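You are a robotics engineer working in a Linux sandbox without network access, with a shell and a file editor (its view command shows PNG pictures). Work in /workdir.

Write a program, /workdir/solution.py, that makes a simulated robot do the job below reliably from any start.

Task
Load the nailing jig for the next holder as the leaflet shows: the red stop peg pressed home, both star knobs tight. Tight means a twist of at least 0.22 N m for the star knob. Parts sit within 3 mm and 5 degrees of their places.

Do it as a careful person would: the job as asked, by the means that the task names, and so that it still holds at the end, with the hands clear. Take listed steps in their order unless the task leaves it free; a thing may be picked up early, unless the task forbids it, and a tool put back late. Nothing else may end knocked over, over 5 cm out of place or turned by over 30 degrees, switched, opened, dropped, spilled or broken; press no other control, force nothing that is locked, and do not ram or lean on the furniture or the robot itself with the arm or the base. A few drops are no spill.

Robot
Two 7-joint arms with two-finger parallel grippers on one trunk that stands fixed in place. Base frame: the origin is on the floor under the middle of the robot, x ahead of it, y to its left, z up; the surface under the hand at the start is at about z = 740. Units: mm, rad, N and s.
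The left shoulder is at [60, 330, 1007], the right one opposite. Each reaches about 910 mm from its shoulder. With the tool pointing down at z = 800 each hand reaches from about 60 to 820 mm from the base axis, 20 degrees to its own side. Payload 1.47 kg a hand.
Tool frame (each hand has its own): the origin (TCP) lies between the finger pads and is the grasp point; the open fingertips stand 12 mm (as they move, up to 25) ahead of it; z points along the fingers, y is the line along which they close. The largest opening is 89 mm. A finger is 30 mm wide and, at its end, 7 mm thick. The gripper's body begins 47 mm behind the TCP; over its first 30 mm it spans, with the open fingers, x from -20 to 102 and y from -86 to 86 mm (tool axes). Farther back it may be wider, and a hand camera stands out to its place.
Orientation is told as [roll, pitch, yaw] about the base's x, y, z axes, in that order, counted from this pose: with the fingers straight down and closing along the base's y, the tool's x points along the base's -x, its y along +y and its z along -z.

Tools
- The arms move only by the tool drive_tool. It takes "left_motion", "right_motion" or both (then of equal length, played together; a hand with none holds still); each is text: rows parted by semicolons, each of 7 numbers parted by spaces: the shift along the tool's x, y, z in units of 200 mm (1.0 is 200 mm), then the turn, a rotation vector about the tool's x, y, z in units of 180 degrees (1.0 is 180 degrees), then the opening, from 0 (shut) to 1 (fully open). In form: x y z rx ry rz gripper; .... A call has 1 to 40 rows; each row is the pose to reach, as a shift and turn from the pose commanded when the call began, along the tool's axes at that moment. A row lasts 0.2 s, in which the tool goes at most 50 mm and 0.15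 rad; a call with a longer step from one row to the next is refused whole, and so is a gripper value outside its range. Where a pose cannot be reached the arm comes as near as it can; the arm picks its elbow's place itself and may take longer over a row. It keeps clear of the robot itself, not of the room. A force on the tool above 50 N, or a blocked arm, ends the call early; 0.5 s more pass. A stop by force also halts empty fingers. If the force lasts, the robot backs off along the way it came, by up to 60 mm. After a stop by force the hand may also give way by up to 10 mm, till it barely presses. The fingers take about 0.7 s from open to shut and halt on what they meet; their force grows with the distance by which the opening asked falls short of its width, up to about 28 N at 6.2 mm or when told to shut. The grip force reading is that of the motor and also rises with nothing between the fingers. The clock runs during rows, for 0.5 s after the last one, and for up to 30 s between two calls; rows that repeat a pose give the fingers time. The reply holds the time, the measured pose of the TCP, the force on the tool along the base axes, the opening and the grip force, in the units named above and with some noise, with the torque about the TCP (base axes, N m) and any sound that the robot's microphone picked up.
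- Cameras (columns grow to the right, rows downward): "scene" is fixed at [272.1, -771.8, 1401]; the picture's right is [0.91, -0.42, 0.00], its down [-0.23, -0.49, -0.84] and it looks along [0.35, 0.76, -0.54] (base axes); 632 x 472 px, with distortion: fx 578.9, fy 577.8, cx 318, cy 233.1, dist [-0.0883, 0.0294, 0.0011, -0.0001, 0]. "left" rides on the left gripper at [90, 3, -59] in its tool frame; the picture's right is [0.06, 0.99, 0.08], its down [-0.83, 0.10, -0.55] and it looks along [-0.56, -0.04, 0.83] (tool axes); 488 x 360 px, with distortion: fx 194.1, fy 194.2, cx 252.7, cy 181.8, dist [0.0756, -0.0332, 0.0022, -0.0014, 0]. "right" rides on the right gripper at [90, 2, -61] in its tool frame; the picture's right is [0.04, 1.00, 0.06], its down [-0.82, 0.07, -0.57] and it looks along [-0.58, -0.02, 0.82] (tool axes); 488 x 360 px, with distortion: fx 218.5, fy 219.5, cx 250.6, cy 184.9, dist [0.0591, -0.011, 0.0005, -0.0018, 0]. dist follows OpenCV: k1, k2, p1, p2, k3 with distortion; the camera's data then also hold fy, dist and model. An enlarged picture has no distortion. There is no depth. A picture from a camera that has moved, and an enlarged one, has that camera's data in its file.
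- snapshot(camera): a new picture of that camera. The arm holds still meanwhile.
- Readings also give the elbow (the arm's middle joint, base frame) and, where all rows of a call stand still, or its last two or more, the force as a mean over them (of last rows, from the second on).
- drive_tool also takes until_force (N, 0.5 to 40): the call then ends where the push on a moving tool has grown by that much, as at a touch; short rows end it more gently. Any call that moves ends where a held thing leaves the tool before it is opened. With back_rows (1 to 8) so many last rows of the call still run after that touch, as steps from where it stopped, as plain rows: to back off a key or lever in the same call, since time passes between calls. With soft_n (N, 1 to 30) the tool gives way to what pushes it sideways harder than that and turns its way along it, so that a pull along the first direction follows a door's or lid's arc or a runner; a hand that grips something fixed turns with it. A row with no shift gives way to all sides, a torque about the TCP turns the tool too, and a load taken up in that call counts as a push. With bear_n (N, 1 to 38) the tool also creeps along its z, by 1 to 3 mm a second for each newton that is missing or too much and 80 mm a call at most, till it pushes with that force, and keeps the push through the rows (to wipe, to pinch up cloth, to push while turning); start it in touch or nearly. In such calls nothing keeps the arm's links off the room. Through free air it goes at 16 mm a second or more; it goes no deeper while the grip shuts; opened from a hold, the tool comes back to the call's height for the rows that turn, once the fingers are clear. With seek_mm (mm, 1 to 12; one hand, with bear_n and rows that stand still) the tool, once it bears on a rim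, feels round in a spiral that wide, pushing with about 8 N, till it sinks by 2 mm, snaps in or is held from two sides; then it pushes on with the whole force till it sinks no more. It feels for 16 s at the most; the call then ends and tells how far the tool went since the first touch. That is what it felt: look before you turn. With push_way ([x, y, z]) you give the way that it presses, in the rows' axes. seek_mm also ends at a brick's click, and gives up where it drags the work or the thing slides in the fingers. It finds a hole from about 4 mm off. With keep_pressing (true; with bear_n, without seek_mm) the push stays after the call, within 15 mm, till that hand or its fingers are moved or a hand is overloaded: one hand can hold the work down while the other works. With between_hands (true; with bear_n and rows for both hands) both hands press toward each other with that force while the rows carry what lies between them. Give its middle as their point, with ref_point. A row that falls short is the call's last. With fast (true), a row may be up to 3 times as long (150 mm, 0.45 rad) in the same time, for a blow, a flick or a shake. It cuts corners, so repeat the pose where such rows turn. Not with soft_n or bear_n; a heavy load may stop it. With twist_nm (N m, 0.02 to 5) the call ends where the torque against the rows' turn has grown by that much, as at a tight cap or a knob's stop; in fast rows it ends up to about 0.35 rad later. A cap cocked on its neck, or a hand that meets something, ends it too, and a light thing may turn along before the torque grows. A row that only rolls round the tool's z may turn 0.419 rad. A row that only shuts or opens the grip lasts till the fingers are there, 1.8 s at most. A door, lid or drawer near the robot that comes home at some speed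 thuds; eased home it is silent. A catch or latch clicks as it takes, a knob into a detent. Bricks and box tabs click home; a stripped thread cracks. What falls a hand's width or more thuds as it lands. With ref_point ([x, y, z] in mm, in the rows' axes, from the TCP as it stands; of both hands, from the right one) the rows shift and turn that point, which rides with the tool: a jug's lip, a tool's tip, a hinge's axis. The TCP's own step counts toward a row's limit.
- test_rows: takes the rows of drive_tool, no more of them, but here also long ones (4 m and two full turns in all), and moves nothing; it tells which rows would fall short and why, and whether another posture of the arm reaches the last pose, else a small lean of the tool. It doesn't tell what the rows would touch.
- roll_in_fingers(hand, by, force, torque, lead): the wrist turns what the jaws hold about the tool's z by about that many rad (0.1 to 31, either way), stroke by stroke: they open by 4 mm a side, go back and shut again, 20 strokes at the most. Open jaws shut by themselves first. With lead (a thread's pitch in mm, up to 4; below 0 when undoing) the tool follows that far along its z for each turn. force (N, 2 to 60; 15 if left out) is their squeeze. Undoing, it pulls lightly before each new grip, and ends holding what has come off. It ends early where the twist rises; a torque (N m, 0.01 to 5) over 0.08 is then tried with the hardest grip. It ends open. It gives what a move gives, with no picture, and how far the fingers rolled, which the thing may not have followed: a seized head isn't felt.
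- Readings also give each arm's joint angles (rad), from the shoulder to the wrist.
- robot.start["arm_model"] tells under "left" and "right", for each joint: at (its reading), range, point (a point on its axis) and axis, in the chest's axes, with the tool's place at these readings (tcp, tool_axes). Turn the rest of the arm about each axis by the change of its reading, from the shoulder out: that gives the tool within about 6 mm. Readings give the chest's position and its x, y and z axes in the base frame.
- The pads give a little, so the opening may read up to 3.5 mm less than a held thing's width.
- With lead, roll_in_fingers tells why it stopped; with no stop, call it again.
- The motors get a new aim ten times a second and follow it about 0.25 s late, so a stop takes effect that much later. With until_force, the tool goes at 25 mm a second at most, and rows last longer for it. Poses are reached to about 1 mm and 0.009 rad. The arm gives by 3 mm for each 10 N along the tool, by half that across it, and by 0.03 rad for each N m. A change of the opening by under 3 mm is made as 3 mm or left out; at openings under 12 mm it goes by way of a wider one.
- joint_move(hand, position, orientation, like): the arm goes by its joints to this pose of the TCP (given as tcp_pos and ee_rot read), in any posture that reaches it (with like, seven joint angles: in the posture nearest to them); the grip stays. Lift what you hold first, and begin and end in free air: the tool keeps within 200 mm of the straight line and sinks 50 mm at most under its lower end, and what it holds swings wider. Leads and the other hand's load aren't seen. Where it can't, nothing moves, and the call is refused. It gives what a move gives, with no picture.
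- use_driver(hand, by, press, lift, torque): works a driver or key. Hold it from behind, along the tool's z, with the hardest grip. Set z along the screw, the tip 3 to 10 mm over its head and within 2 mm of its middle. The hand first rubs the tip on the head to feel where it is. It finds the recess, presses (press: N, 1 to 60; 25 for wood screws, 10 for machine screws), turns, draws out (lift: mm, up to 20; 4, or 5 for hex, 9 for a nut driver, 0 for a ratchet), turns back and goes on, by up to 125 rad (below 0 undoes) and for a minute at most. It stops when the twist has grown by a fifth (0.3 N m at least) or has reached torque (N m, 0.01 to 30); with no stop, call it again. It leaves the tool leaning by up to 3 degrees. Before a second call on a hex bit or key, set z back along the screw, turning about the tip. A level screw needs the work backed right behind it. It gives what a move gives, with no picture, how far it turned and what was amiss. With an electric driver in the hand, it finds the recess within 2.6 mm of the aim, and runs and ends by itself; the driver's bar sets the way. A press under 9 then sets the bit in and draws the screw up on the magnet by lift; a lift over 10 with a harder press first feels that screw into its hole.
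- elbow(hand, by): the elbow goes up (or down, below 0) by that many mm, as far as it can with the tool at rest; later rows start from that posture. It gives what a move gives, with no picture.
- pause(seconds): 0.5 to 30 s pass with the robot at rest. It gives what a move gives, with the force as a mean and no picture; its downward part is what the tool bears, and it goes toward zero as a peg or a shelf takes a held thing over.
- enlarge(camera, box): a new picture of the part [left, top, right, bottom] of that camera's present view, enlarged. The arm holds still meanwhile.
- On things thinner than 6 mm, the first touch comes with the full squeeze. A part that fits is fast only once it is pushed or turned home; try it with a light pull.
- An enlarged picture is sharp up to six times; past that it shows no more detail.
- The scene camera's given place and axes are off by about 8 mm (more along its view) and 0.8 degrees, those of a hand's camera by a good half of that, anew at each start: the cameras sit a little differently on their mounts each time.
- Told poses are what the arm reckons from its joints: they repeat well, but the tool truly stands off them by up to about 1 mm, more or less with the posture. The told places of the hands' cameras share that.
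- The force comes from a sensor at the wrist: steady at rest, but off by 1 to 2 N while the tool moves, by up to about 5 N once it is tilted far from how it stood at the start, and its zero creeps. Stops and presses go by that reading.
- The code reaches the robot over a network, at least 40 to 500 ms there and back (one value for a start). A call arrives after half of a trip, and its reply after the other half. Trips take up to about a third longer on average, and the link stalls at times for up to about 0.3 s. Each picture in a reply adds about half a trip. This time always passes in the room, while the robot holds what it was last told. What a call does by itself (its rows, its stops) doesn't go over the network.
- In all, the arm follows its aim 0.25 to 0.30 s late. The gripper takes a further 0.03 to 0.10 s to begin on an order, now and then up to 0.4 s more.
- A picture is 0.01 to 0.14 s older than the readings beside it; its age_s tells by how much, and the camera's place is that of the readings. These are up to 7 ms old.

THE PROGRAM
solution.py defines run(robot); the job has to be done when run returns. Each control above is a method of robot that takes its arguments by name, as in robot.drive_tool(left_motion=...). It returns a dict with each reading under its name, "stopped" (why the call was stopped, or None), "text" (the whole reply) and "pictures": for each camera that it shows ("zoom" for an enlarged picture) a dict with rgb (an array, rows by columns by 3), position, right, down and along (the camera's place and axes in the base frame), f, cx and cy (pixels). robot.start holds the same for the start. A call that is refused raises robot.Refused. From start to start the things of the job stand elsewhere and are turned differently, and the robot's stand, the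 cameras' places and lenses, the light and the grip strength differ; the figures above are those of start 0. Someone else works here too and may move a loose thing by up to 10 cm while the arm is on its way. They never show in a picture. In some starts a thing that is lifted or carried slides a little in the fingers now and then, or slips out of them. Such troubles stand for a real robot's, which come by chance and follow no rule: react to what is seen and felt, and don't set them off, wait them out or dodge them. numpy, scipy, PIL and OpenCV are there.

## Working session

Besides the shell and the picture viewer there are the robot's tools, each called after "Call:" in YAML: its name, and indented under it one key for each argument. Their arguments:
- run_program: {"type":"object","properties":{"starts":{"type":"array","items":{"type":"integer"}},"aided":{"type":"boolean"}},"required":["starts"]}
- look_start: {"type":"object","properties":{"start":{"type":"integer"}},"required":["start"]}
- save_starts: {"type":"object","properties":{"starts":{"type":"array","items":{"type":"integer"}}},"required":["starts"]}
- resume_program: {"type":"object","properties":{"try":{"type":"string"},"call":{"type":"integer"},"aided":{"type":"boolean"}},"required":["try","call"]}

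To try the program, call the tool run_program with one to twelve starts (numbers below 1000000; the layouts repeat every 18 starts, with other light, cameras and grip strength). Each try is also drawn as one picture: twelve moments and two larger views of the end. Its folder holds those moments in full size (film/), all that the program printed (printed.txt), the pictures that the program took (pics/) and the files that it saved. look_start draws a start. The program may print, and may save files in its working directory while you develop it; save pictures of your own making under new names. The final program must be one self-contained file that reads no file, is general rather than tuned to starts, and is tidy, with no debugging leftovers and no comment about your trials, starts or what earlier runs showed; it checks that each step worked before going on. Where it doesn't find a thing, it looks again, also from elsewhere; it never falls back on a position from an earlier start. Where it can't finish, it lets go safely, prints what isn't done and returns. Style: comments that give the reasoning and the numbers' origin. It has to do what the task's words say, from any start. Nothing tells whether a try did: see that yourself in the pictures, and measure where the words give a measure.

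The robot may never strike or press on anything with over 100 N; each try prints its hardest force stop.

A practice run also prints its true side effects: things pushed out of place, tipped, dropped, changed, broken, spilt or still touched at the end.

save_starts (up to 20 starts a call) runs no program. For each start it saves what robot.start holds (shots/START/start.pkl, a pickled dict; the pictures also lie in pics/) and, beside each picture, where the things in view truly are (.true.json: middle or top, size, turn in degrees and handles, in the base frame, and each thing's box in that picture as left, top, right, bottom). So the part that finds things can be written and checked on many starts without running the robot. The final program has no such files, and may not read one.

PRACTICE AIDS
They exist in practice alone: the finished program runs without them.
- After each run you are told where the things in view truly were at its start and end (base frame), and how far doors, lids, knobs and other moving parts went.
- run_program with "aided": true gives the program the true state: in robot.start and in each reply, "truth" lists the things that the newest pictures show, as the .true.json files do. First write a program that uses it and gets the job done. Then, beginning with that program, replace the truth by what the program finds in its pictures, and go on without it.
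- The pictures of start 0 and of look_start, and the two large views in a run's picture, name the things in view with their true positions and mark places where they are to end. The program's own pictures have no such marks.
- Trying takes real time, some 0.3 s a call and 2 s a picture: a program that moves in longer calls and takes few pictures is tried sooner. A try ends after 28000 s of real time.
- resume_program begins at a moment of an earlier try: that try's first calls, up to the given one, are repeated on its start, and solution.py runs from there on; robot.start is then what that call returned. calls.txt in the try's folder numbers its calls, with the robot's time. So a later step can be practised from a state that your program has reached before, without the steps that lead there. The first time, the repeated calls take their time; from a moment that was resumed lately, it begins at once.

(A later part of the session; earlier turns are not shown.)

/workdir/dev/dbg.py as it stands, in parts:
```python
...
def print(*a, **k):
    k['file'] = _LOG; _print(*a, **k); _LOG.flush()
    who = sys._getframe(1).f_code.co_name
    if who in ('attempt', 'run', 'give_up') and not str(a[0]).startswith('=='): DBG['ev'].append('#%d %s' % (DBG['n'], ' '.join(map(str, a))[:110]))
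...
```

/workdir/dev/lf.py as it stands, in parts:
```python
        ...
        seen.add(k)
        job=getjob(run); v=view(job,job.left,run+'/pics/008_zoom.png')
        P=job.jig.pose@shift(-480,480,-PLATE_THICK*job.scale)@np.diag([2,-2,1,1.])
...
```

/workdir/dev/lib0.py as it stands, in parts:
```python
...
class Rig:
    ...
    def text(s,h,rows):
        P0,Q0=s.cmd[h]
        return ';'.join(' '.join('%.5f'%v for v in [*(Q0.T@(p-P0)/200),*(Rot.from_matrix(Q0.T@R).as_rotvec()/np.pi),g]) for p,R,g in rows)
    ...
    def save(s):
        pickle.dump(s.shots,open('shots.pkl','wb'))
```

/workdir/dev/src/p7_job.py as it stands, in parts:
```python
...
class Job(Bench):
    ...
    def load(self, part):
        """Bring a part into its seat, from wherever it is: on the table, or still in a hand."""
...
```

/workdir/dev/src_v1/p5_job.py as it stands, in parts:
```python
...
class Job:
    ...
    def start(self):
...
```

View /workdir/runs/056_start167/film.png

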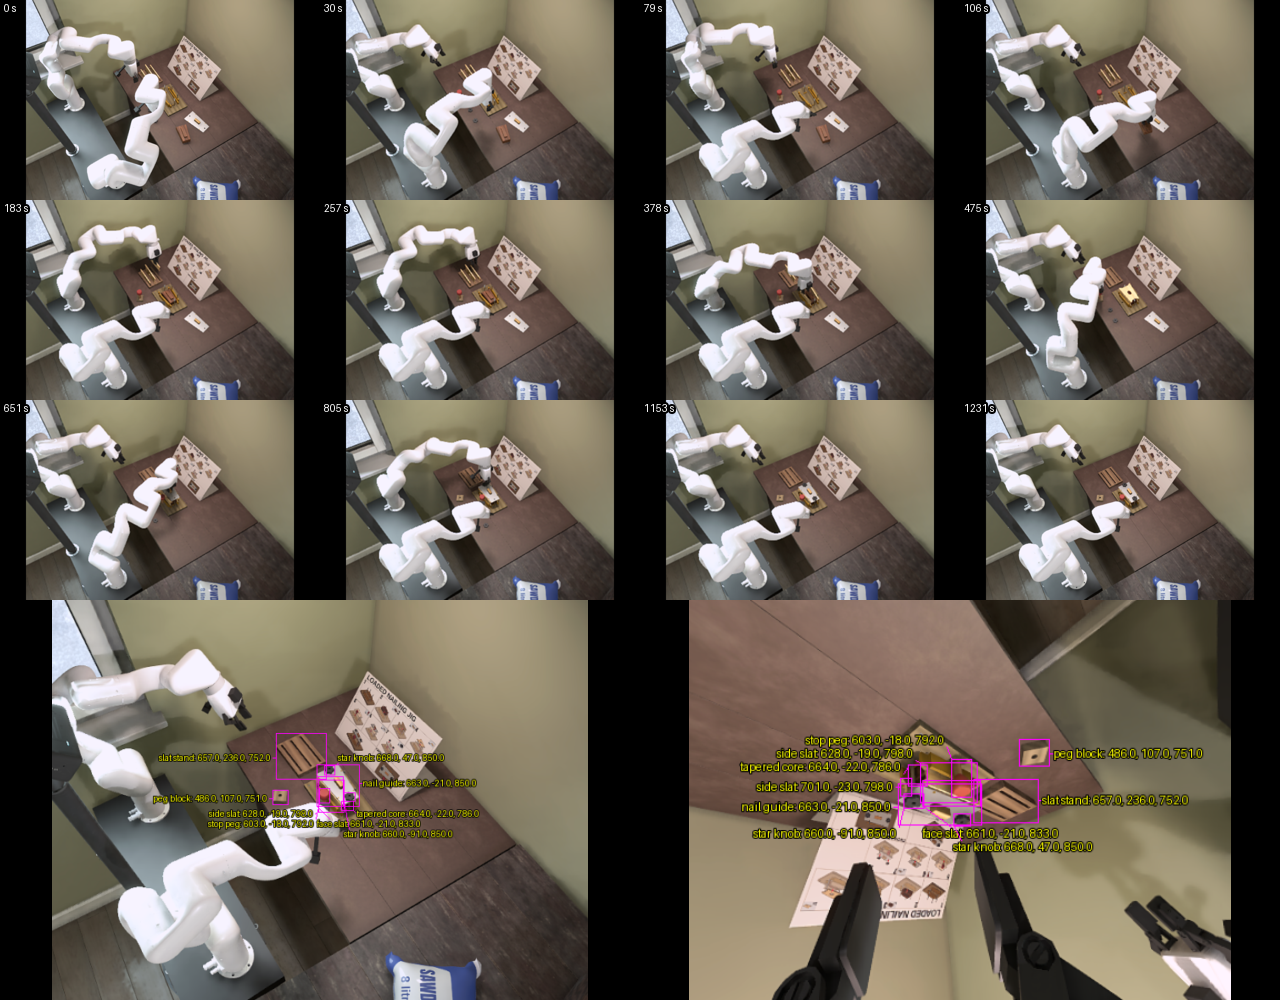

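```bash
cd /workdir; cp solution.py dev/final_v14.py; cp -r dev/src dev/src_v14; cat > solution.py <<'EOF'
def run(robot):
    print(" ; ".join(l for l in robot.start["text"].split("\n") if not l.startswith(("chest")) and "joint" not in l and "elbow" not in l))
    r = robot.snapshot(camera="left")
    for t in (r.get("truth") or []): print(t if not isinstance(t, dict) else {k: v for k, v in t.items() if k in ("name", "middle")})
EOF
cd runs/056_start167/pics; ls *zoom.png | sed 's/_zoom.png//' | sort -n | awk '$1>265 && $1<440' | tr '\n' ' '
```

```text
266 267 268 271 272 273 274 279 280 281 282 286 287 289 290 297 298 299 300 302 303 304 305 311 312 313 314 317 318 319 320 326 328 330 332 334 335 336 339 340 342 343 353 354 355 356 358 359 360 361 367 368 369 370 391 392 393 394 397 398 400 401 408 409 410 411 414 415 416 417 423 424 425 426 430 436 437 438 439 
```

Call:
resume_program:
  try: "056_start167"
  call: 247

```text
start 167: the program ran to its end; ended at 468 s after 1 calls; force stops 0; side effects: none; picture: runs/057_start167/film.png
truly, at the start (base frame, mm): side slat middle [701.0, 236.0, 771.0], turned -91.0 degrees; side slat middle [614.0, 238.0, 771.0], turned -91.0 degrees; tapered core middle [582.0, -315.0, 769.0], turned -107.0 degrees; face slat middle [657.0, 236.0, 788.0], turned -91.0 degrees; nail guide middle [720.0, -287.0, 754.0], turned -79.0 degrees; stop peg middle [486.0, 107.0, 796.0], turned 165.0 degrees; star knob middle [496.0, -23.0, 749.0], turned -81.0 degrees; star knob middle [479.0, -117.0, 749.0], turned -70.0 degrees; peg block middle [486.0, 107.0, 751.0], turned -126.0 degrees; slat stand middle [657.0, 236.0, 752.0], turned -91.0 degrees
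truly, at the end (base frame, mm): side slat middle [700.0, -23.0, 798.0], turned -98.0 degrees; side slat middle [628.0, -19.0, 798.0], turned -88.0 degrees; tapered core middle [664.0, -21.0, 786.0], turned -93.0 degrees; face slat middle [664.0, -21.0, 833.0], turned -93.0 degrees; nail guide middle [720.0, -287.0, 754.0], turned -79.0 degrees; stop peg middle [486.0, 107.0, 796.0], turned 165.0 degrees; star knob middle [496.0, -23.0, 749.0], turned -81.0 degrees; star knob middle [479.0, -117.0, 749.0], turned -70.0 degrees; peg block middle [486.0, 107.0, 751.0], turned -126.0 degrees; leaflet middle [939.0, 56.0, 873.0], turned -89.0 degrees; slat stand middle [657.0, 236.0, 752.0], turned -91.0 degrees
4.70 times; it has an f, cx and cy of its own
```

Call:
resume_program:
  try: "056_start167"
  call: 283

```text
start 167: the program ran to its end; ended at 516 s after 1 calls; force stops 0; side effects: none; picture: runs/058_start167/film.png
truly, at the start (base frame, mm): side slat middle [701.0, 236.0, 771.0], turned -91.0 degrees; side slat middle [614.0, 238.0, 771.0], turned -91.0 degrees; tapered core middle [582.0, -315.0, 769.0], turned -107.0 degrees; face slat middle [657.0, 236.0, 788.0], turned -91.0 degrees; nail guide middle [720.0, -287.0, 754.0], turned -79.0 degrees; stop peg middle [486.0, 107.0, 796.0], turned 165.0 degrees; star knob middle [496.0, -23.0, 749.0], turned -81.0 degrees; star knob middle [479.0, -117.0, 749.0], turned -70.0 degrees; peg block middle [486.0, 107.0, 751.0], turned -126.0 degrees; slat stand middle [657.0, 236.0, 752.0], turned -91.0 degrees
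truly, at the end (base frame, mm): side slat middle [700.0, -23.0, 798.0], turned -98.0 degrees; side slat middle [628.0, -19.0, 798.0], turned -88.0 degrees; tapered core middle [664.0, -21.0, 786.0], turned -93.0 degrees; face slat middle [664.0, -21.0, 833.0], turned -93.0 degrees; nail guide middle [720.0, -287.0, 754.0], turned -79.0 degrees; stop peg middle [602.0, -18.0, 801.0], turned 162.0 degrees; star knob middle [496.0, -23.0, 749.0], turned -81.0 degrees; star knob middle [479.0, -117.0, 749.0], turned -70.0 degrees; peg block middle [486.0, 107.0, 751.0], turned -126.0 degrees; leaflet middle [939.0, 56.0, 873.0], turned -89.0 degrees; slat stand middle [657.0, 236.0, 752.0], turned -91.0 degrees
4.70 times; it has an f, cx and cy of its own
```

Call:
resume_program:
  try: "056_start167"
  call: 352

```text
start 167: the program ran to its end; ended at 618 s after 1 calls; force stops 0; side effects: none; picture: runs/059_start167/film.png
truly, at the start (base frame, mm): side slat middle [701.0, 236.0, 771.0], turned -91.0 degrees; side slat middle [614.0, 238.0, 771.0], turned -91.0 degrees; tapered core middle [582.0, -315.0, 769.0], turned -107.0 degrees; face slat middle [657.0, 236.0, 788.0], turned -91.0 degrees; nail guide middle [720.0, -287.0, 754.0], turned -79.0 degrees; stop peg middle [486.0, 107.0, 796.0], turned 165.0 degrees; star knob middle [496.0, -23.0, 749.0], turned -81.0 degrees; star knob middle [479.0, -117.0, 749.0], turned -70.0 degrees; peg block middle [486.0, 107.0, 751.0], turned -126.0 degrees; slat stand middle [657.0, 236.0, 752.0], turned -91.0 degrees
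truly, at the end (base frame, mm): side slat middle [700.0, -23.0, 798.0], turned -98.0 degrees; side slat middle [628.0, -19.0, 798.0], turned -88.0 degrees; tapered core middle [664.0, -21.0, 786.0], turned -93.0 degrees; face slat middle [664.0, -21.0, 833.0], turned -93.0 degrees; nail guide middle [720.0, -287.0, 754.0], turned -79.0 degrees; stop peg middle [603.0, -19.0, 792.0], turned 163.0 degrees; star knob middle [538.0, -95.0, 749.0], turned -83.0 degrees; star knob middle [479.0, -117.0, 749.0], turned -70.0 degrees; peg block middle [486.0, 107.0, 751.0], turned -126.0 degrees; slat stand middle [657.0, 236.0, 752.0], turned -91.0 degrees; leaflet middle [939.0, 56.0, 873.0], turned -89.0 degrees
4.64 times; it has an f, cx and cy of its own
```

Call:
resume_program:
  try: "056_start167"
  call: 379

```text
start 167: the program ran to its end; ended at 660 s after 1 calls; force stops 0; side effects: none; picture: runs/060_start167/film.png
truly, at the start (base frame, mm): side slat middle [701.0, 236.0, 771.0], turned -91.0 degrees; side slat middle [614.0, 238.0, 771.0], turned -91.0 degrees; tapered core middle [582.0, -315.0, 769.0], turned -107.0 degrees; face slat middle [657.0, 236.0, 788.0], turned -91.0 degrees; nail guide middle [720.0, -287.0, 754.0], turned -79.0 degrees; stop peg middle [486.0, 107.0, 796.0], turned 165.0 degrees; star knob middle [496.0, -23.0, 749.0], turned -81.0 degrees; star knob middle [479.0, -117.0, 749.0], turned -70.0 degrees; peg block middle [486.0, 107.0, 751.0], turned -126.0 degrees; slat stand middle [657.0, 236.0, 752.0], turned -91.0 degrees
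truly, at the end (base frame, mm): side slat middle [700.0, -23.0, 797.0], turned -98.0 degrees; side slat middle [628.0, -19.0, 797.0], turned -88.0 degrees; tapered core middle [664.0, -21.0, 786.0], turned -93.0 degrees; face slat middle [664.0, -21.0, 833.0], turned -93.0 degrees; nail guide middle [663.0, -21.0, 850.0], turned -93.0 degrees; stop peg middle [603.0, -19.0, 792.0], turned 163.0 degrees; star knob middle [538.0, -95.0, 749.0], turned -83.0 degrees; star knob middle [479.0, -117.0, 749.0], turned -70.0 degrees; peg block middle [486.0, 107.0, 751.0], turned -126.0 degrees; leaflet middle [939.0, 56.0, 873.0], turned -89.0 degrees; slat stand middle [657.0, 236.0, 752.0], turned -91.0 degrees
time: 659.3 ; left_tcp_pos: [450.3, 249.0, 1069.8] ; left_ee_rot: [0.004, -0.489, -0.787] ; left_ft_force: [0.0, 0.1, 0.3] ; left_moment: [-0.03, 0.02, -0.03] ; left_opening: 21.3 ; left_gripper_force: 0.1 ; right_tcp_pos: [662.0, -21.2, 908.0] ; right_ee_rot: [0.0, 0.007, -1.623] ; right_ft_force: [1.1, 1.3, -0.2] ; right_moment: [-0.17, 0.16, -0.01] ; right_opening: 40.8 ; right_gripper_force: 0.0
```

Call:
resume_program:
  try: "056_start167"
  call: 447

```text
start 167: the program ran to its end; ended at 821 s after 1 calls; force stops 0; side effects: none; picture: runs/061_start167/film.png
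truly, at the start (base frame, mm): side slat middle [701.0, 236.0, 771.0], turned -91.0 degrees; side slat middle [614.0, 238.0, 771.0], turned -91.0 degrees; tapered core middle [582.0, -315.0, 769.0], turned -107.0 degrees; face slat middle [657.0, 236.0, 788.0], turned -91.0 degrees; nail guide middle [720.0, -287.0, 754.0], turned -79.0 degrees; stop peg middle [486.0, 107.0, 796.0], turned 165.0 degrees; star knob middle [496.0, -23.0, 749.0], turned -81.0 degrees; star knob middle [479.0, -117.0, 749.0], turned -70.0 degrees; peg block middle [486.0, 107.0, 751.0], turned -126.0 degrees; slat stand middle [657.0, 236.0, 752.0], turned -91.0 degrees
truly, at the end (base frame, mm): side slat middle [700.0, -23.0, 797.0], turned -98.0 degrees; side slat middle [628.0, -19.0, 797.0], turned -88.0 degrees; tapered core middle [664.0, -21.0, 786.0], turned -93.0 degrees; face slat middle [664.0, -21.0, 833.0], turned -93.0 degrees; nail guide middle [663.0, -21.0, 850.0], turned -93.0 degrees; stop peg middle [603.0, -19.0, 792.0], turned 163.0 degrees; star knob middle [538.0, -95.0, 749.0], turned -83.0 degrees; star knob middle [479.0, -117.0, 749.0], turned -70.0 degrees; slat stand middle [657.0, 236.0, 752.0], turned -91.0 degrees; peg block middle [486.0, 107.0, 751.0], turned -126.0 degrees; leaflet middle [939.0, 56.0, 873.0], turned -89.0 degrees
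time: 820.9 ; left_tcp_pos: [668.2, 47.3, 875.4] ; left_ee_rot: [0.002, 0.0, -1.124] ; left_ft_force: [-0.5, 0.0, 0.3] ; left_mean force: [-0.63, -0.1, 0.24] ; left_moment: [-0.01, -0.08, -0.01] ; left_opening: 0.0 ; left_gripper_force: 23.0 ; right_tcp_pos: [450.1, -250.1, 1069.7] ; right_ee_rot: [0.0, -0.487, 0.785] ; right_ft_force: [1.0, 1.0, 0.1] ; right_mean force: [0.91, 1.06, 0.2] ; right_moment: [-0.12, 0.15, 0.0] ; right_opening: 40.8 ; right_gripper_force: 0.1 ; fingers rolled: 0.0 ; strokes: 0 ; stopped: the jaws are shut, and hold nothing
```

Call:
resume_program:
  try: "056_start167"
  call: 488

```text
start 167: the program ran to its end; ended at 916 s after 1 calls; force stops 0; side effects: none; picture: runs/062_start167/film.png
truly, at the start (base frame, mm): side slat middle [701.0, 236.0, 771.0], turned -91.0 degrees; side slat middle [614.0, 238.0, 771.0], turned -91.0 degrees; tapered core middle [582.0, -315.0, 769.0], turned -107.0 degrees; face slat middle [657.0, 236.0, 788.0], turned -91.0 degrees; nail guide middle [720.0, -287.0, 754.0], turned -79.0 degrees; stop peg middle [486.0, 107.0, 796.0], turned 165.0 degrees; star knob middle [496.0, -23.0, 749.0], turned -81.0 degrees; star knob middle [479.0, -117.0, 749.0], turned -70.0 degrees; peg block middle [486.0, 107.0, 751.0], turned -126.0 degrees; slat stand middle [657.0, 236.0, 752.0], turned -91.0 degrees
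truly, at the end (base frame, mm): side slat middle [700.0, -23.0, 797.0], turned -98.0 degrees; side slat middle [628.0, -19.0, 797.0], turned -88.0 degrees; tapered core middle [664.0, -21.0, 786.0], turned -93.0 degrees; face slat middle [664.0, -21.0, 833.0], turned -93.0 degrees; nail guide middle [663.0, -21.0, 850.0], turned -93.0 degrees; stop peg middle [603.0, -19.0, 792.0], turned 163.0 degrees; star knob middle [538.0, -95.0, 749.0], turned -83.0 degrees; star knob middle [479.0, -117.0, 749.0], turned -70.0 degrees; peg block middle [486.0, 107.0, 751.0], turned -126.0 degrees; leaflet middle [939.0, 56.0, 873.0], turned -89.0 degrees; slat stand middle [657.0, 236.0, 752.0], turned -91.0 degrees
time: 915.6 ; left_tcp_pos: [450.1, 250.4, 1070.4] ; left_ee_rot: [0.002, -0.489, -0.787] ; left_ft_force: [-0.2, -0.1, 0.2] ; left_mean force: [-0.12, -0.16, 0.26] ; left_moment: [0.01, 0.0, 0.0] ; left_opening: 48.1 ; left_gripper_force: 0.1 ; right_tcp_pos: [660.2, -91.4, 875.1] ; right_ee_rot: [0.0, 0.0, -0.358] ; right_ft_force: [1.3, 1.3, -0.1] ; right_mean force: [1.31, 1.35, -0.03] ; right_moment: [-0.17, 0.2, 0.0] ; right_opening: 0.0 ; right_gripper_force: 20.3 ; fingers rolled: 0.0 ; strokes: 0 ; stopped: the jaws are shut, and hold nothing
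```

```bash
cd /workdir; cp dev/final_v14.py solution.py; cd runs/056_start167/pics; python - <<'EOF'
import glob,json
fs=sorted(glob.glob('*_zoom.json'),key=lambda f:int(f.split('_')[0]))
calls=[l.split() for l in open('../calls.txt')]
en=[c for c in calls if c[3]=='enlarge']
print(len(fs),len(en))
for f,c in zip(fs,en):
    if int(c[0])>340:
        j=json.load(open(f)); print(c[0],f[:4],[round(v) for v in j['position']],round(j['f']),end=' | ')
EOF
sed -n 1,135p /workdir/dev/src/p2_shapes.py
```

```text
233 233
349 391_ [518, 15, 962] 1239 | 350 392_ [518, 15, 962] 1141 | 351 393_ [518, 15, 962] 356 | 352 394_ [368, 324, 1083] 819 | 355 397_ [707, -195, 955] 838 | 356 398_ [707, -195, 955] 813 | 358 400_ [707, -194, 867] 602 | 359 401_ [707, -194, 867] 498 | 366 408_ [675, 70, 968] 499 | 367 409_ [675, 70, 968] 362 | 368 410_ [675, 70, 968] 287 | 369 411_ [368, 324, 1083] 710 | 371 414_ [672, 72, 947] 501 | 372 415_ [672, 71, 947] 360 | 373 416_ [672, 71, 947] 258 | 374 417_ [368, 324, 1083] 758 | 380 423_ [673, 70, 968] 609 | 381 424_ [673, 70, 968] 522 | 382 425_ [673, 70, 968] 287 | 383 426_ [368, 324, 1083] 819 | 387 430_ [523, 67, 963] 1056 | 392 436_ [455, -83, 1120] 218 | 393 437_ [455, -83, 1120] 1289 | 394 438_ [455, -83, 1120] 1286 | 395 439_ [455, -83, 1120] 1270 | 396 440_ [455, -83, 1120] 1270 | 400 444_ [490, -26, 959] 1064 | 402 446_ [491, -25, 867] 1032 | 408 453_ [394, -305, 1119] 218 | 409 454_ [394, -305, 1119] 1286 | 410 455_ [394, -305, 1119] 1261 | 411 456_ [394, -305, 1119] 1251 | 412 457_ [394, -305, 1119] 1260 | 416 461_ [391, -109, 959] 1056 | 418 463_ [392, -109, 868] 1020 | 425 471_ [668, 140, 967] 1062 | 426 472_ [668, 140, 967] 1045 | 427 473_ [668, 140, 967] 348 | 428 474_ [369, -324, 1079] 654 | 430 476_ [668, 140, 947] 1075 | 431 477_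 [668, 140, 947] 1045 | 432 478_ [668, 140, 947] 322 | 433 479_ [369, -324, 1079] 702 | 450 499_ [724, -25, 974] 985 | 451 500_ [724, -25, 974] 372 | 452 501_ [369, -324, 1079] 721 | 456 505_ [452, -125, 958] 1260 | 458 507_ [451, -128, 862] 1254 | 459 508_ [451, -128, 862] 1265 | 466 515_ [585, -36, 961] 981 | 467 516_ [585, -36, 962] 975 | 468 517_ [585, -36, 962] 333 | 469 518_ [368, 326, 1084] 695 | 471 521_ [585, -36, 939] 981 | 472 522_ [585, -36, 940] 967 | 473 523_ [585, -36, 940] 305 | 474 524_ [368, 326, 1084] 751 | 491 542_ [752, -71, 969] 1243 | 492 543_ [752, -71, 969] 1209 | 493 544_ [752, -71, 969] 365 | 494 545_ [368, 326, 1084] 769 | 504 556_ [611, 120, 974] 1017 | 505 557_ [611, 120, 974] 322 | 506 558_ [369, -324, 1078] 736 | 516 569_ [619, -8, 968] 1254 | 517 570_ [619, -8, 968] 1239 | 518 571_ [619, -8, 968] 383 | 519 572_ [368, 326, 1084] 789 | 

# --------------------------------------------------------------------------
# The things. Sizes are measured from enlarged pictures; all things share one scale, which is
# found anew on the jig. Tapered parts have x toward the narrow end, and z up.
# --------------------------------------------------------------------------
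UPRIGHT = frame(EX, EZ, -EY, [0, 0, 0])    # stands an outline up in the x-z plane
ACROSS = frame(EY, EZ, EX, [0, 0, 0])      # stands it up in the y-z plane
TAPER = 4.72                               # of the jig, core, face slat and guide, each side
PLATE_THICK = 18.3
STUD_X, STUD_TOP = 72.6, 96.2
PEG_HOLE = (0.0, -62.8)
SLAT_THICK = 7.55
SIDE_TOP = 73.35                           # the side slats' level edge, over the plate
SIDE_TAPER, SIDE_HALF, FACE_HALF = 3.6, 27.99, 41.89
CORE_BODY, CORE_TOP, CORE_HANDLE = 40.3, 59.0, 21.6
GUIDE_THICK, GUIDE_TOP, GUIDE_HANDLE = 6.0, 28.0, 18.0
KNOB_TOP, HUB_HIGH, HUB_WIDE = 17.1, 6.0, 17.2
PEG_TOP, PEG_HEAD, PEG_TIP = 84.1, 39.4, 13.0     # from its shoulder, which rests on the hole's rim
BLOCK_TOP = 21.8
SLOT_PITCH, SLOT_FLOOR = 45.47, 8.0


def side_frame(side):
    """Along the core's flank, on the far (+1) or the near (-1) side of the jig."""
    return shift(0, side * 33.75, 0) @ turn(EZ, -side * TAPER)


def jig_shape():
    """Origin: the middle of the plate's top; y runs toward the two pins."""
    shape = Shape().prism(oblong(125.87, 85.81), -PLATE_THICK, 0)
    for x, y in oblong(111.05, 70.71):
        shape.mark(circle(3.09), shift(x, y, 0.3))
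    shape.mark(circle(6.09), shift(*PEG_HOLE, 0))
    ramp = [(-75.73, 0), (78.23, 0), (78.23, 27.21), (-75.73, 7.82)]
    stop = [(-89.15, 0), (-75.67, 0), (-75.67, 17.94), (-78.02, 23.15), (-89.15, 23.15)]
    fence = np.array([(8.62, 0), (18.56, 0), (18.56, 38.34), (10.82, 38.34), (8.62, 34.2)])
    core_stop = np.array([(61.14, 0), (66.72, 0), (66.72, 9.07), (63.0, 9.07), (61.14, 5.87)])
    for s in (-1, 1):
        shape.prism(ramp, *sorted([0, -s * 8.75]), side_frame(s) @ UPRIGHT)
        shape.prism(stop, *sorted([s * 0.77, -s * 9.41]), side_frame(s) @ UPRIGHT)
        shape.prism((fence * (s, 1))[::s], -62.9, 62.16, side_frame(s) @ ACROSS)
        shape.prism((core_stop * (s, 1))[::s], -14.17, 14.17, UPRIGHT)
        shape.lathe([(3.85, 0), (3.85, STUD_TOP - 1.9), (3.02, STUD_TOP)], shift(s * STUD_X))
    for along in (-46.58, 44.5):
        shape.lathe([(3.98, 35.3), (3.98, 83.7), (1.5, 89.0)],
                    side_frame(1) @ shift(along, 12.94), round_rings=(0, 1))
    return shape


def tapered(length, width, degrees=TAPER):
    """The outline from -length to length that is twice this wide in its middle."""
    rise = np.tan(np.radians(degrees)) * length
    return mirrored([(-length, -width - rise), (length, -width + rise)])


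def add_handle(shape, length, width, low, high, radius):
    """A bar with rounded corners and top edges."""
    def ring(inset, z):
        arc = np.radians([0, 30, 60, 90])
        return level(np.concatenate([
            corner + (radius - inset) * np.c_[np.cos(arc + a), np.sin(arc + a)]
            for corner, a in zip(oblong(length - radius, width - radius),
                                 np.radians([180, 270, 0, 90]))]), z)
    rings = [ring(0, low)] + [ring(radius * i, high - radius * d) for i, d in
                              ((0, 1), (0.134, 0.5), (0.5, 0.134), (0.95, 0))]
    return shape.loft(rings, smooth=range(16), round_rings=(1, 2, 4))


def core_shape():
    """A chamfered block with a handle; origin in the middle of its underside."""
    rings = [level(tapered(60.52 - inset, 33.43 - inset), z)
             for inset, z in ((1.9, 0), (0, 3.5), (0, CORE_BODY - 4.1), (2.0, CORE_BODY))]
    return add_handle(Shape().loft(rings), 40.42, CORE_HANDLE / 2, CORE_BODY, CORE_TOP, 2.4)


def guide_shape():
    """A plate with two stud holes, four nail holes and a handle; origin as for the core."""
    shape = Shape().prism(tapered(86.75, 41.5), 0, GUIDE_THICK)
    for s in (-1, 1):
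        shape.mark(circle(4.62), shift(s * STUD_X, 0, GUIDE_THICK))
        for t in (-1, 1):
            shape.mark(circle(2.93), shift(s * 50.43, t * (37.59 - s * 4.15), GUIDE_THICK + 0.2))
    return add_handle(shape, 24.0, GUIDE_HANDLE / 2, GUIDE_THICK, GUIDE_TOP, 3.0)


def slat_shape(length, width, degrees, ears, notch_x, notch_y):
    """A tapered board with a notch in each end; origin in its middle, z through its thickness."""
    (_, wide), (_, narrow) = tapered(length, width, degrees)[:2]
    outline = mirrored([(notch_x[0], -notch_y[0]), (-length, wide + ears[0]), (-length, wide),
                        (length, narrow), (length, narrow + ears[1]), (notch_x[1], -notch_y[1])])
    shape = Shape().prism(outline, -SLAT_THICK / 2, SLAT_THICK / 2)
    # Seen edge on, only the short edges tell where a slat ends: they count threefold.
    shape.edges += shape.edges[-len(outline):] * 2
    shape.smooth += [False] * len(outline) * 2
    return shape


def knob_shape():
    """Six lobes, one of them along x."""
    def star(inset, z):
        radius = 17.28 + 1.83 * np.cos(np.arange(72) * np.pi / 6) - inset
        return level(radius[:, None] * circle(1.0, 72), z)
    rings = [star(0.88, HUB_HIGH), star(0, HUB_HIGH + 1.2), star(0, KNOB_TOP - 1.2), star(0.88, KNOB_TOP)]
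    shape = Shape().loft(rings, smooth=True, round_rings=(1, 2))
    shape.lathe([(HUB_WIDE / 2, 0), (HUB_WIDE / 2, HUB_HIGH)])
    # Black on black, the hub hardly shows; the hole tells which side is up, and counts threefold.
    for end in (shift(0, 0, KNOB_TOP), turn(EX, 180)) * 3:
        shape.mark(circle(4.28), end)
    # Turned over, it may lie on the same spot, or with its star in the same place.
    sides = [np.eye(4)] + [shift(0, 0, z) @ turn(EX, 180) for z in (KNOB_TOP, KNOB_TOP + HUB_HIGH)]
    shape.rivals = [turn(EZ, yaw) @ side for side in sides for yaw in range(0, 60, 10)][1:]
    return shape


def peg_shape():
    profile = [(9.06, 0), (9.06, 42.7), (PEG_HEAD / 2, 58.75), (PEG_HEAD / 2, 80.9), (17.3, PEG_TOP)]
    return Shape().lathe(profile, round_rings=(2,)).lathe([(6.0, -PEG_TIP), (6.0, 0)])


def leanings(slat):
    """The moves of a slat as it rocks in its slot, which is 2 mm wider than it and 16 mm deep."""
    foot = (SIDE_HALF if slat.kind == "side" else FACE_HALF) - 8
    return np.array([shift(0, -foot) @ turn(EX, lean) @ shift(0, foot) for lean in (0, -7, 7)])


def rack_shape():
    """The stand in whose three slots the slats wait."""
    shape = Shape().prism(oblong(93.1, 65.69), 0, 23.6)
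    for slot in (-1, 0, 1):
        shape.mark(oblong(83.04, 4.73), shift(0, slot * SLOT_PITCH, 23.6))
    return shape


def tip_ahead(opening):
```

```bash
cd /workdir/runs/056_start167/pics; python -c "
from PIL import Image, ImageDraw
ns=[394,417,426,524,545,572,474,501,558,425,517,571]
o=Image.new('RGB',(650*3,480*4))
for i,n in enumerate(ns):
    o.paste(Image.open('%d_zoom.png'%n).convert('RGB').resize((650,480),Image.LANCZOS).rotate(180),(650*(i%3),480*(i//3))); ImageDraw.Draw(o).text((650*(i%3)+3,480*(i//3)+3),str(n),fill=(255,255,0))
o.save('/workdir/dev/b167.png')"
```

```text
(no output)
```

View /workdir/dev/b167.png

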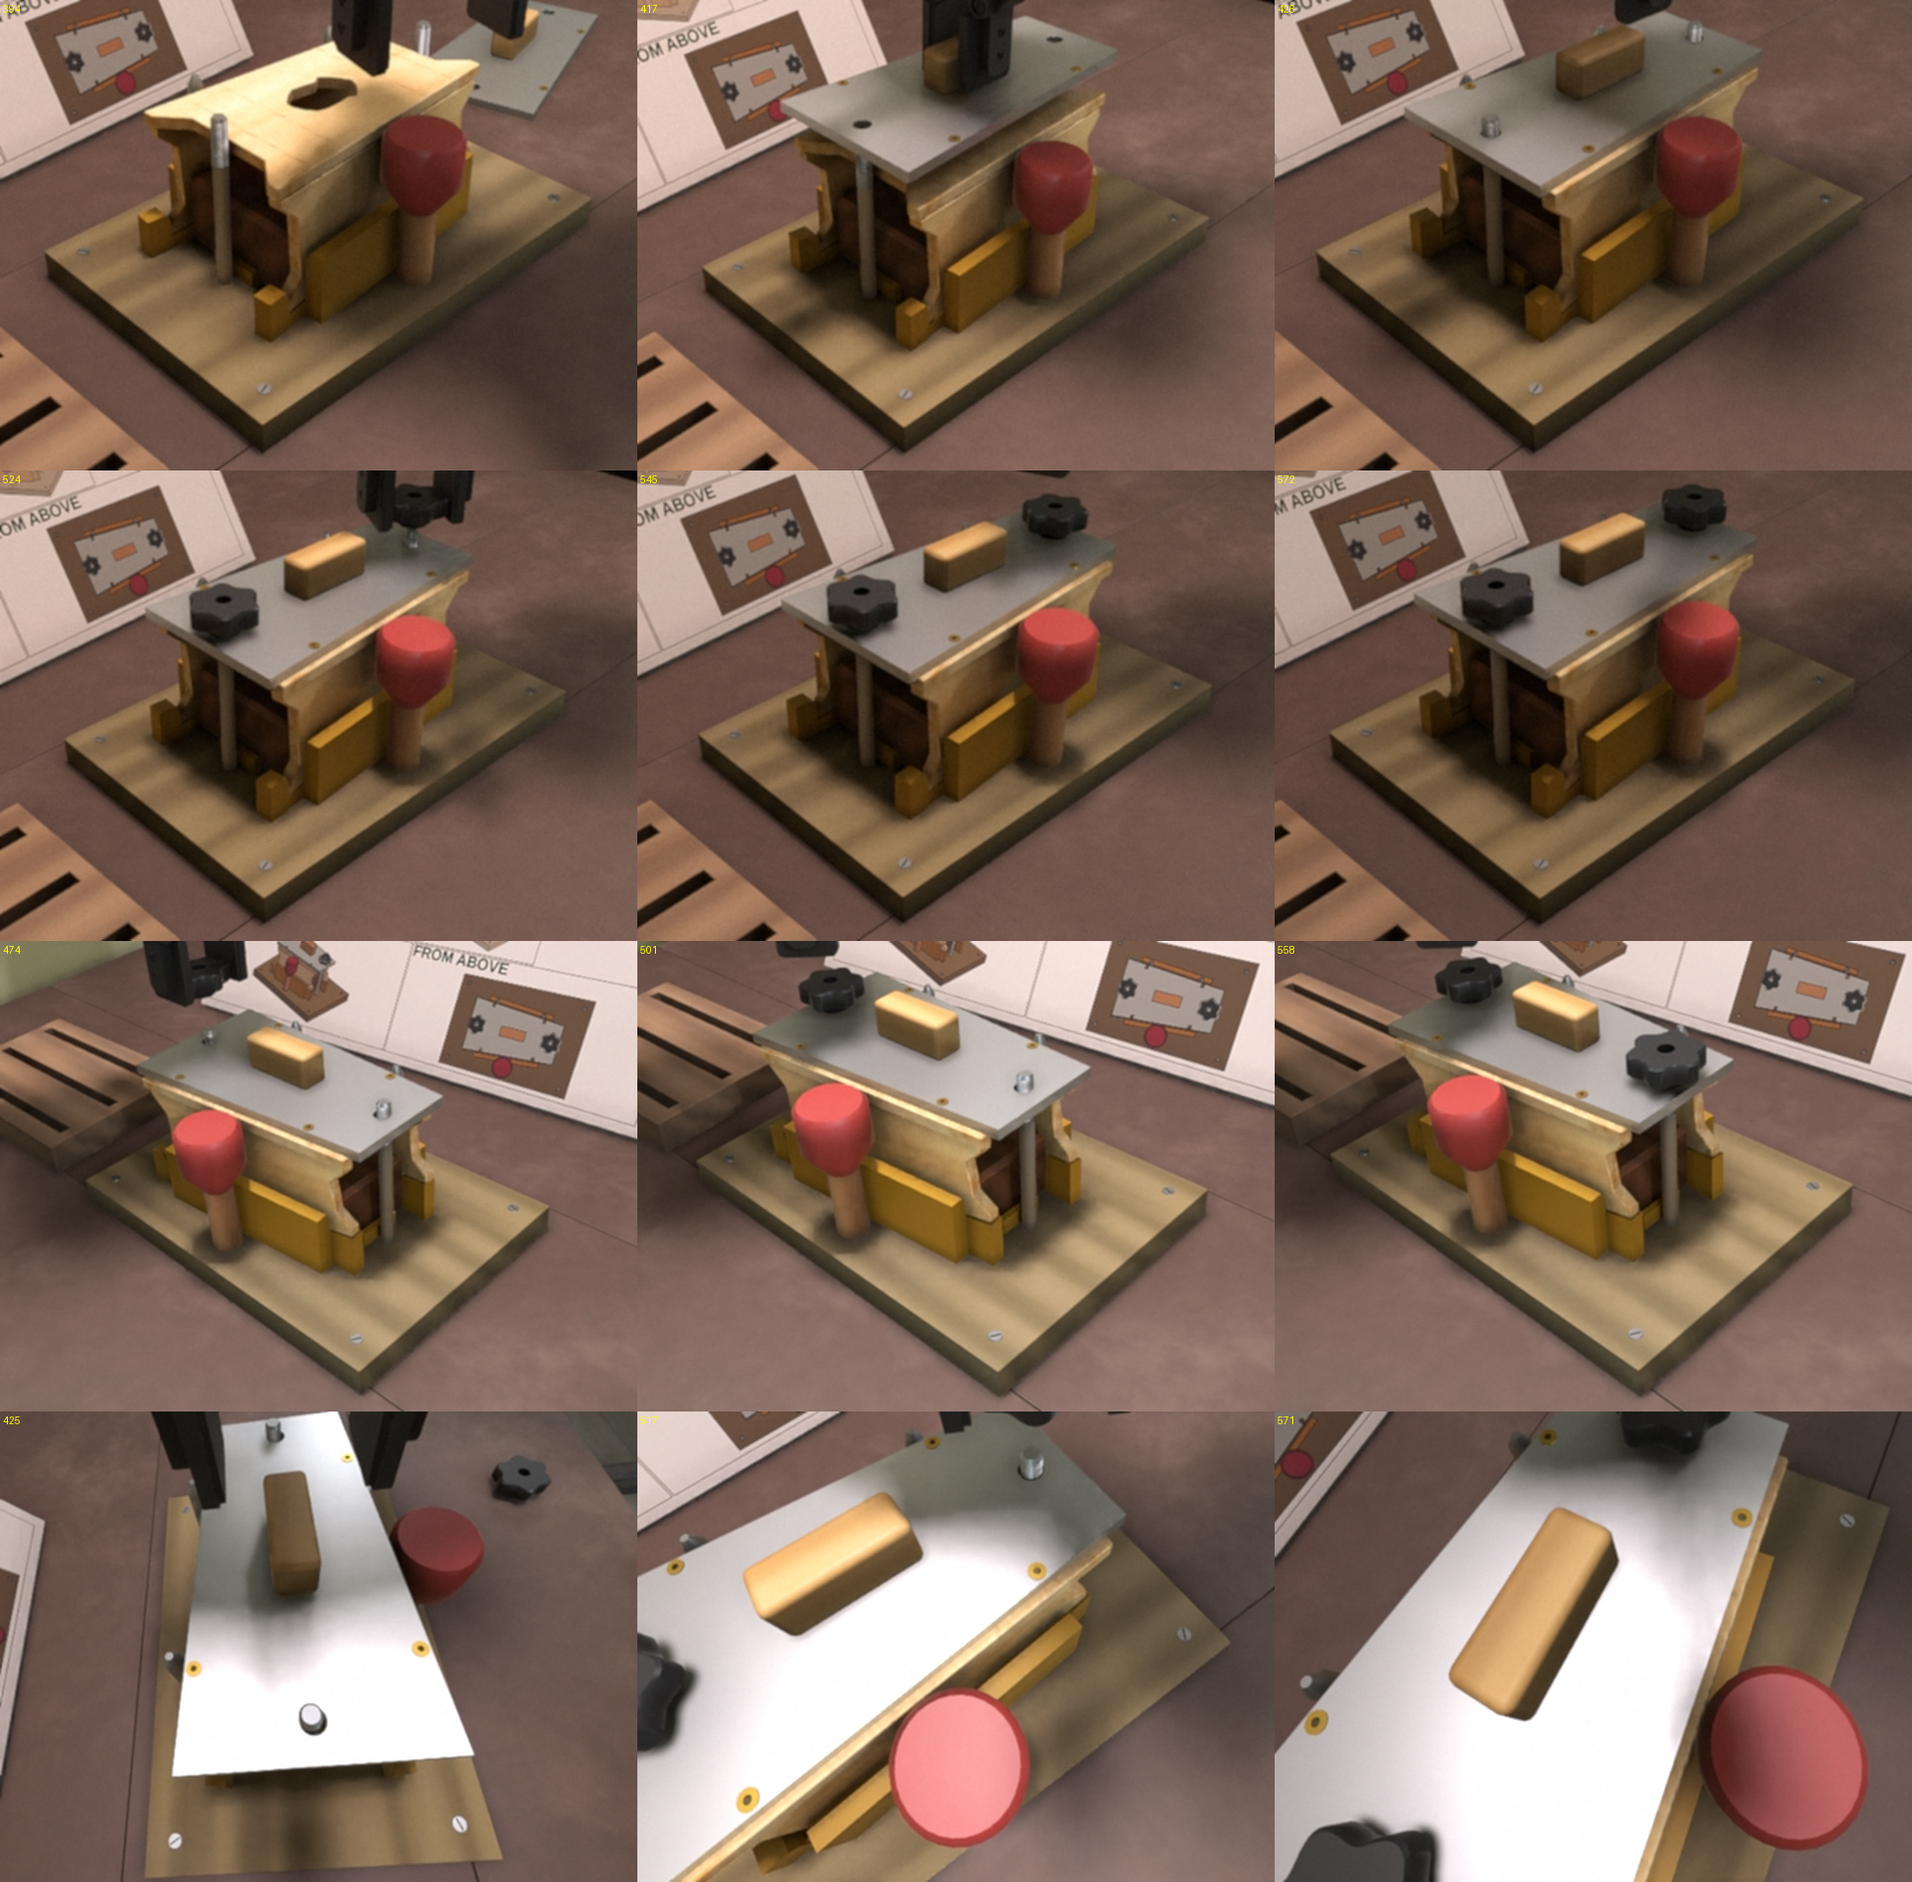

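```bash
cd /workdir/runs/056_start167/pics; python - <<'EOF'
import glob,json,numpy as np,cv2
from PIL import Image, ImageDraw
fs=sorted(glob.glob('*_zoom.json'),key=lambda f:int(f.split('_')[0]))
calls=[l.split() for l in open('../calls.txt')]
en=[c for c in calls if c[3]=='enlarge']
out=[]
for f,c in zip(fs,en):
    j=json.load(open(f))
    if 240<int(c[0])<500 and abs(j['position'][1]-325)<4 and j['position'][2]>1075:
        R=np.array([j['right'],j['down'],j['along']]); q=R@(np.array([622,62,830.])-j['position'])
        u=j['cx']+j['f']*q[0]/q[2]; v=j['cy']+j['f']*q[1]/q[2]; s=j['f']/5000
        M=np.array([[-s,0,u+s*240],[0,-s,v+s*240]])
        im=cv2.warpAffine(np.array(Image.open(f[:-4]+'png').convert('RGB')),M,(480,480),flags=cv2.WARP_INVERSE_MAP|cv2.INTER_CUBIC)
        im=Image.fromarray(im); d=ImageDraw.Draw(im); d.text((3,3),'call '+c[0],fill=(0,255,255))
        for k in range(0,480,60): d.line([(k,0),(k,480)],fill=(0,120,120)); 
        out.append(im)
o=Image.new('RGB',(480*4,480*((len(out)+3)//4)))
for i,m in enumerate(out): o.paste(m,(480*(i%4),480*(i//4)))
o.save('/workdir/dev/b167.png')
EOF
```

```text
(no output)
```

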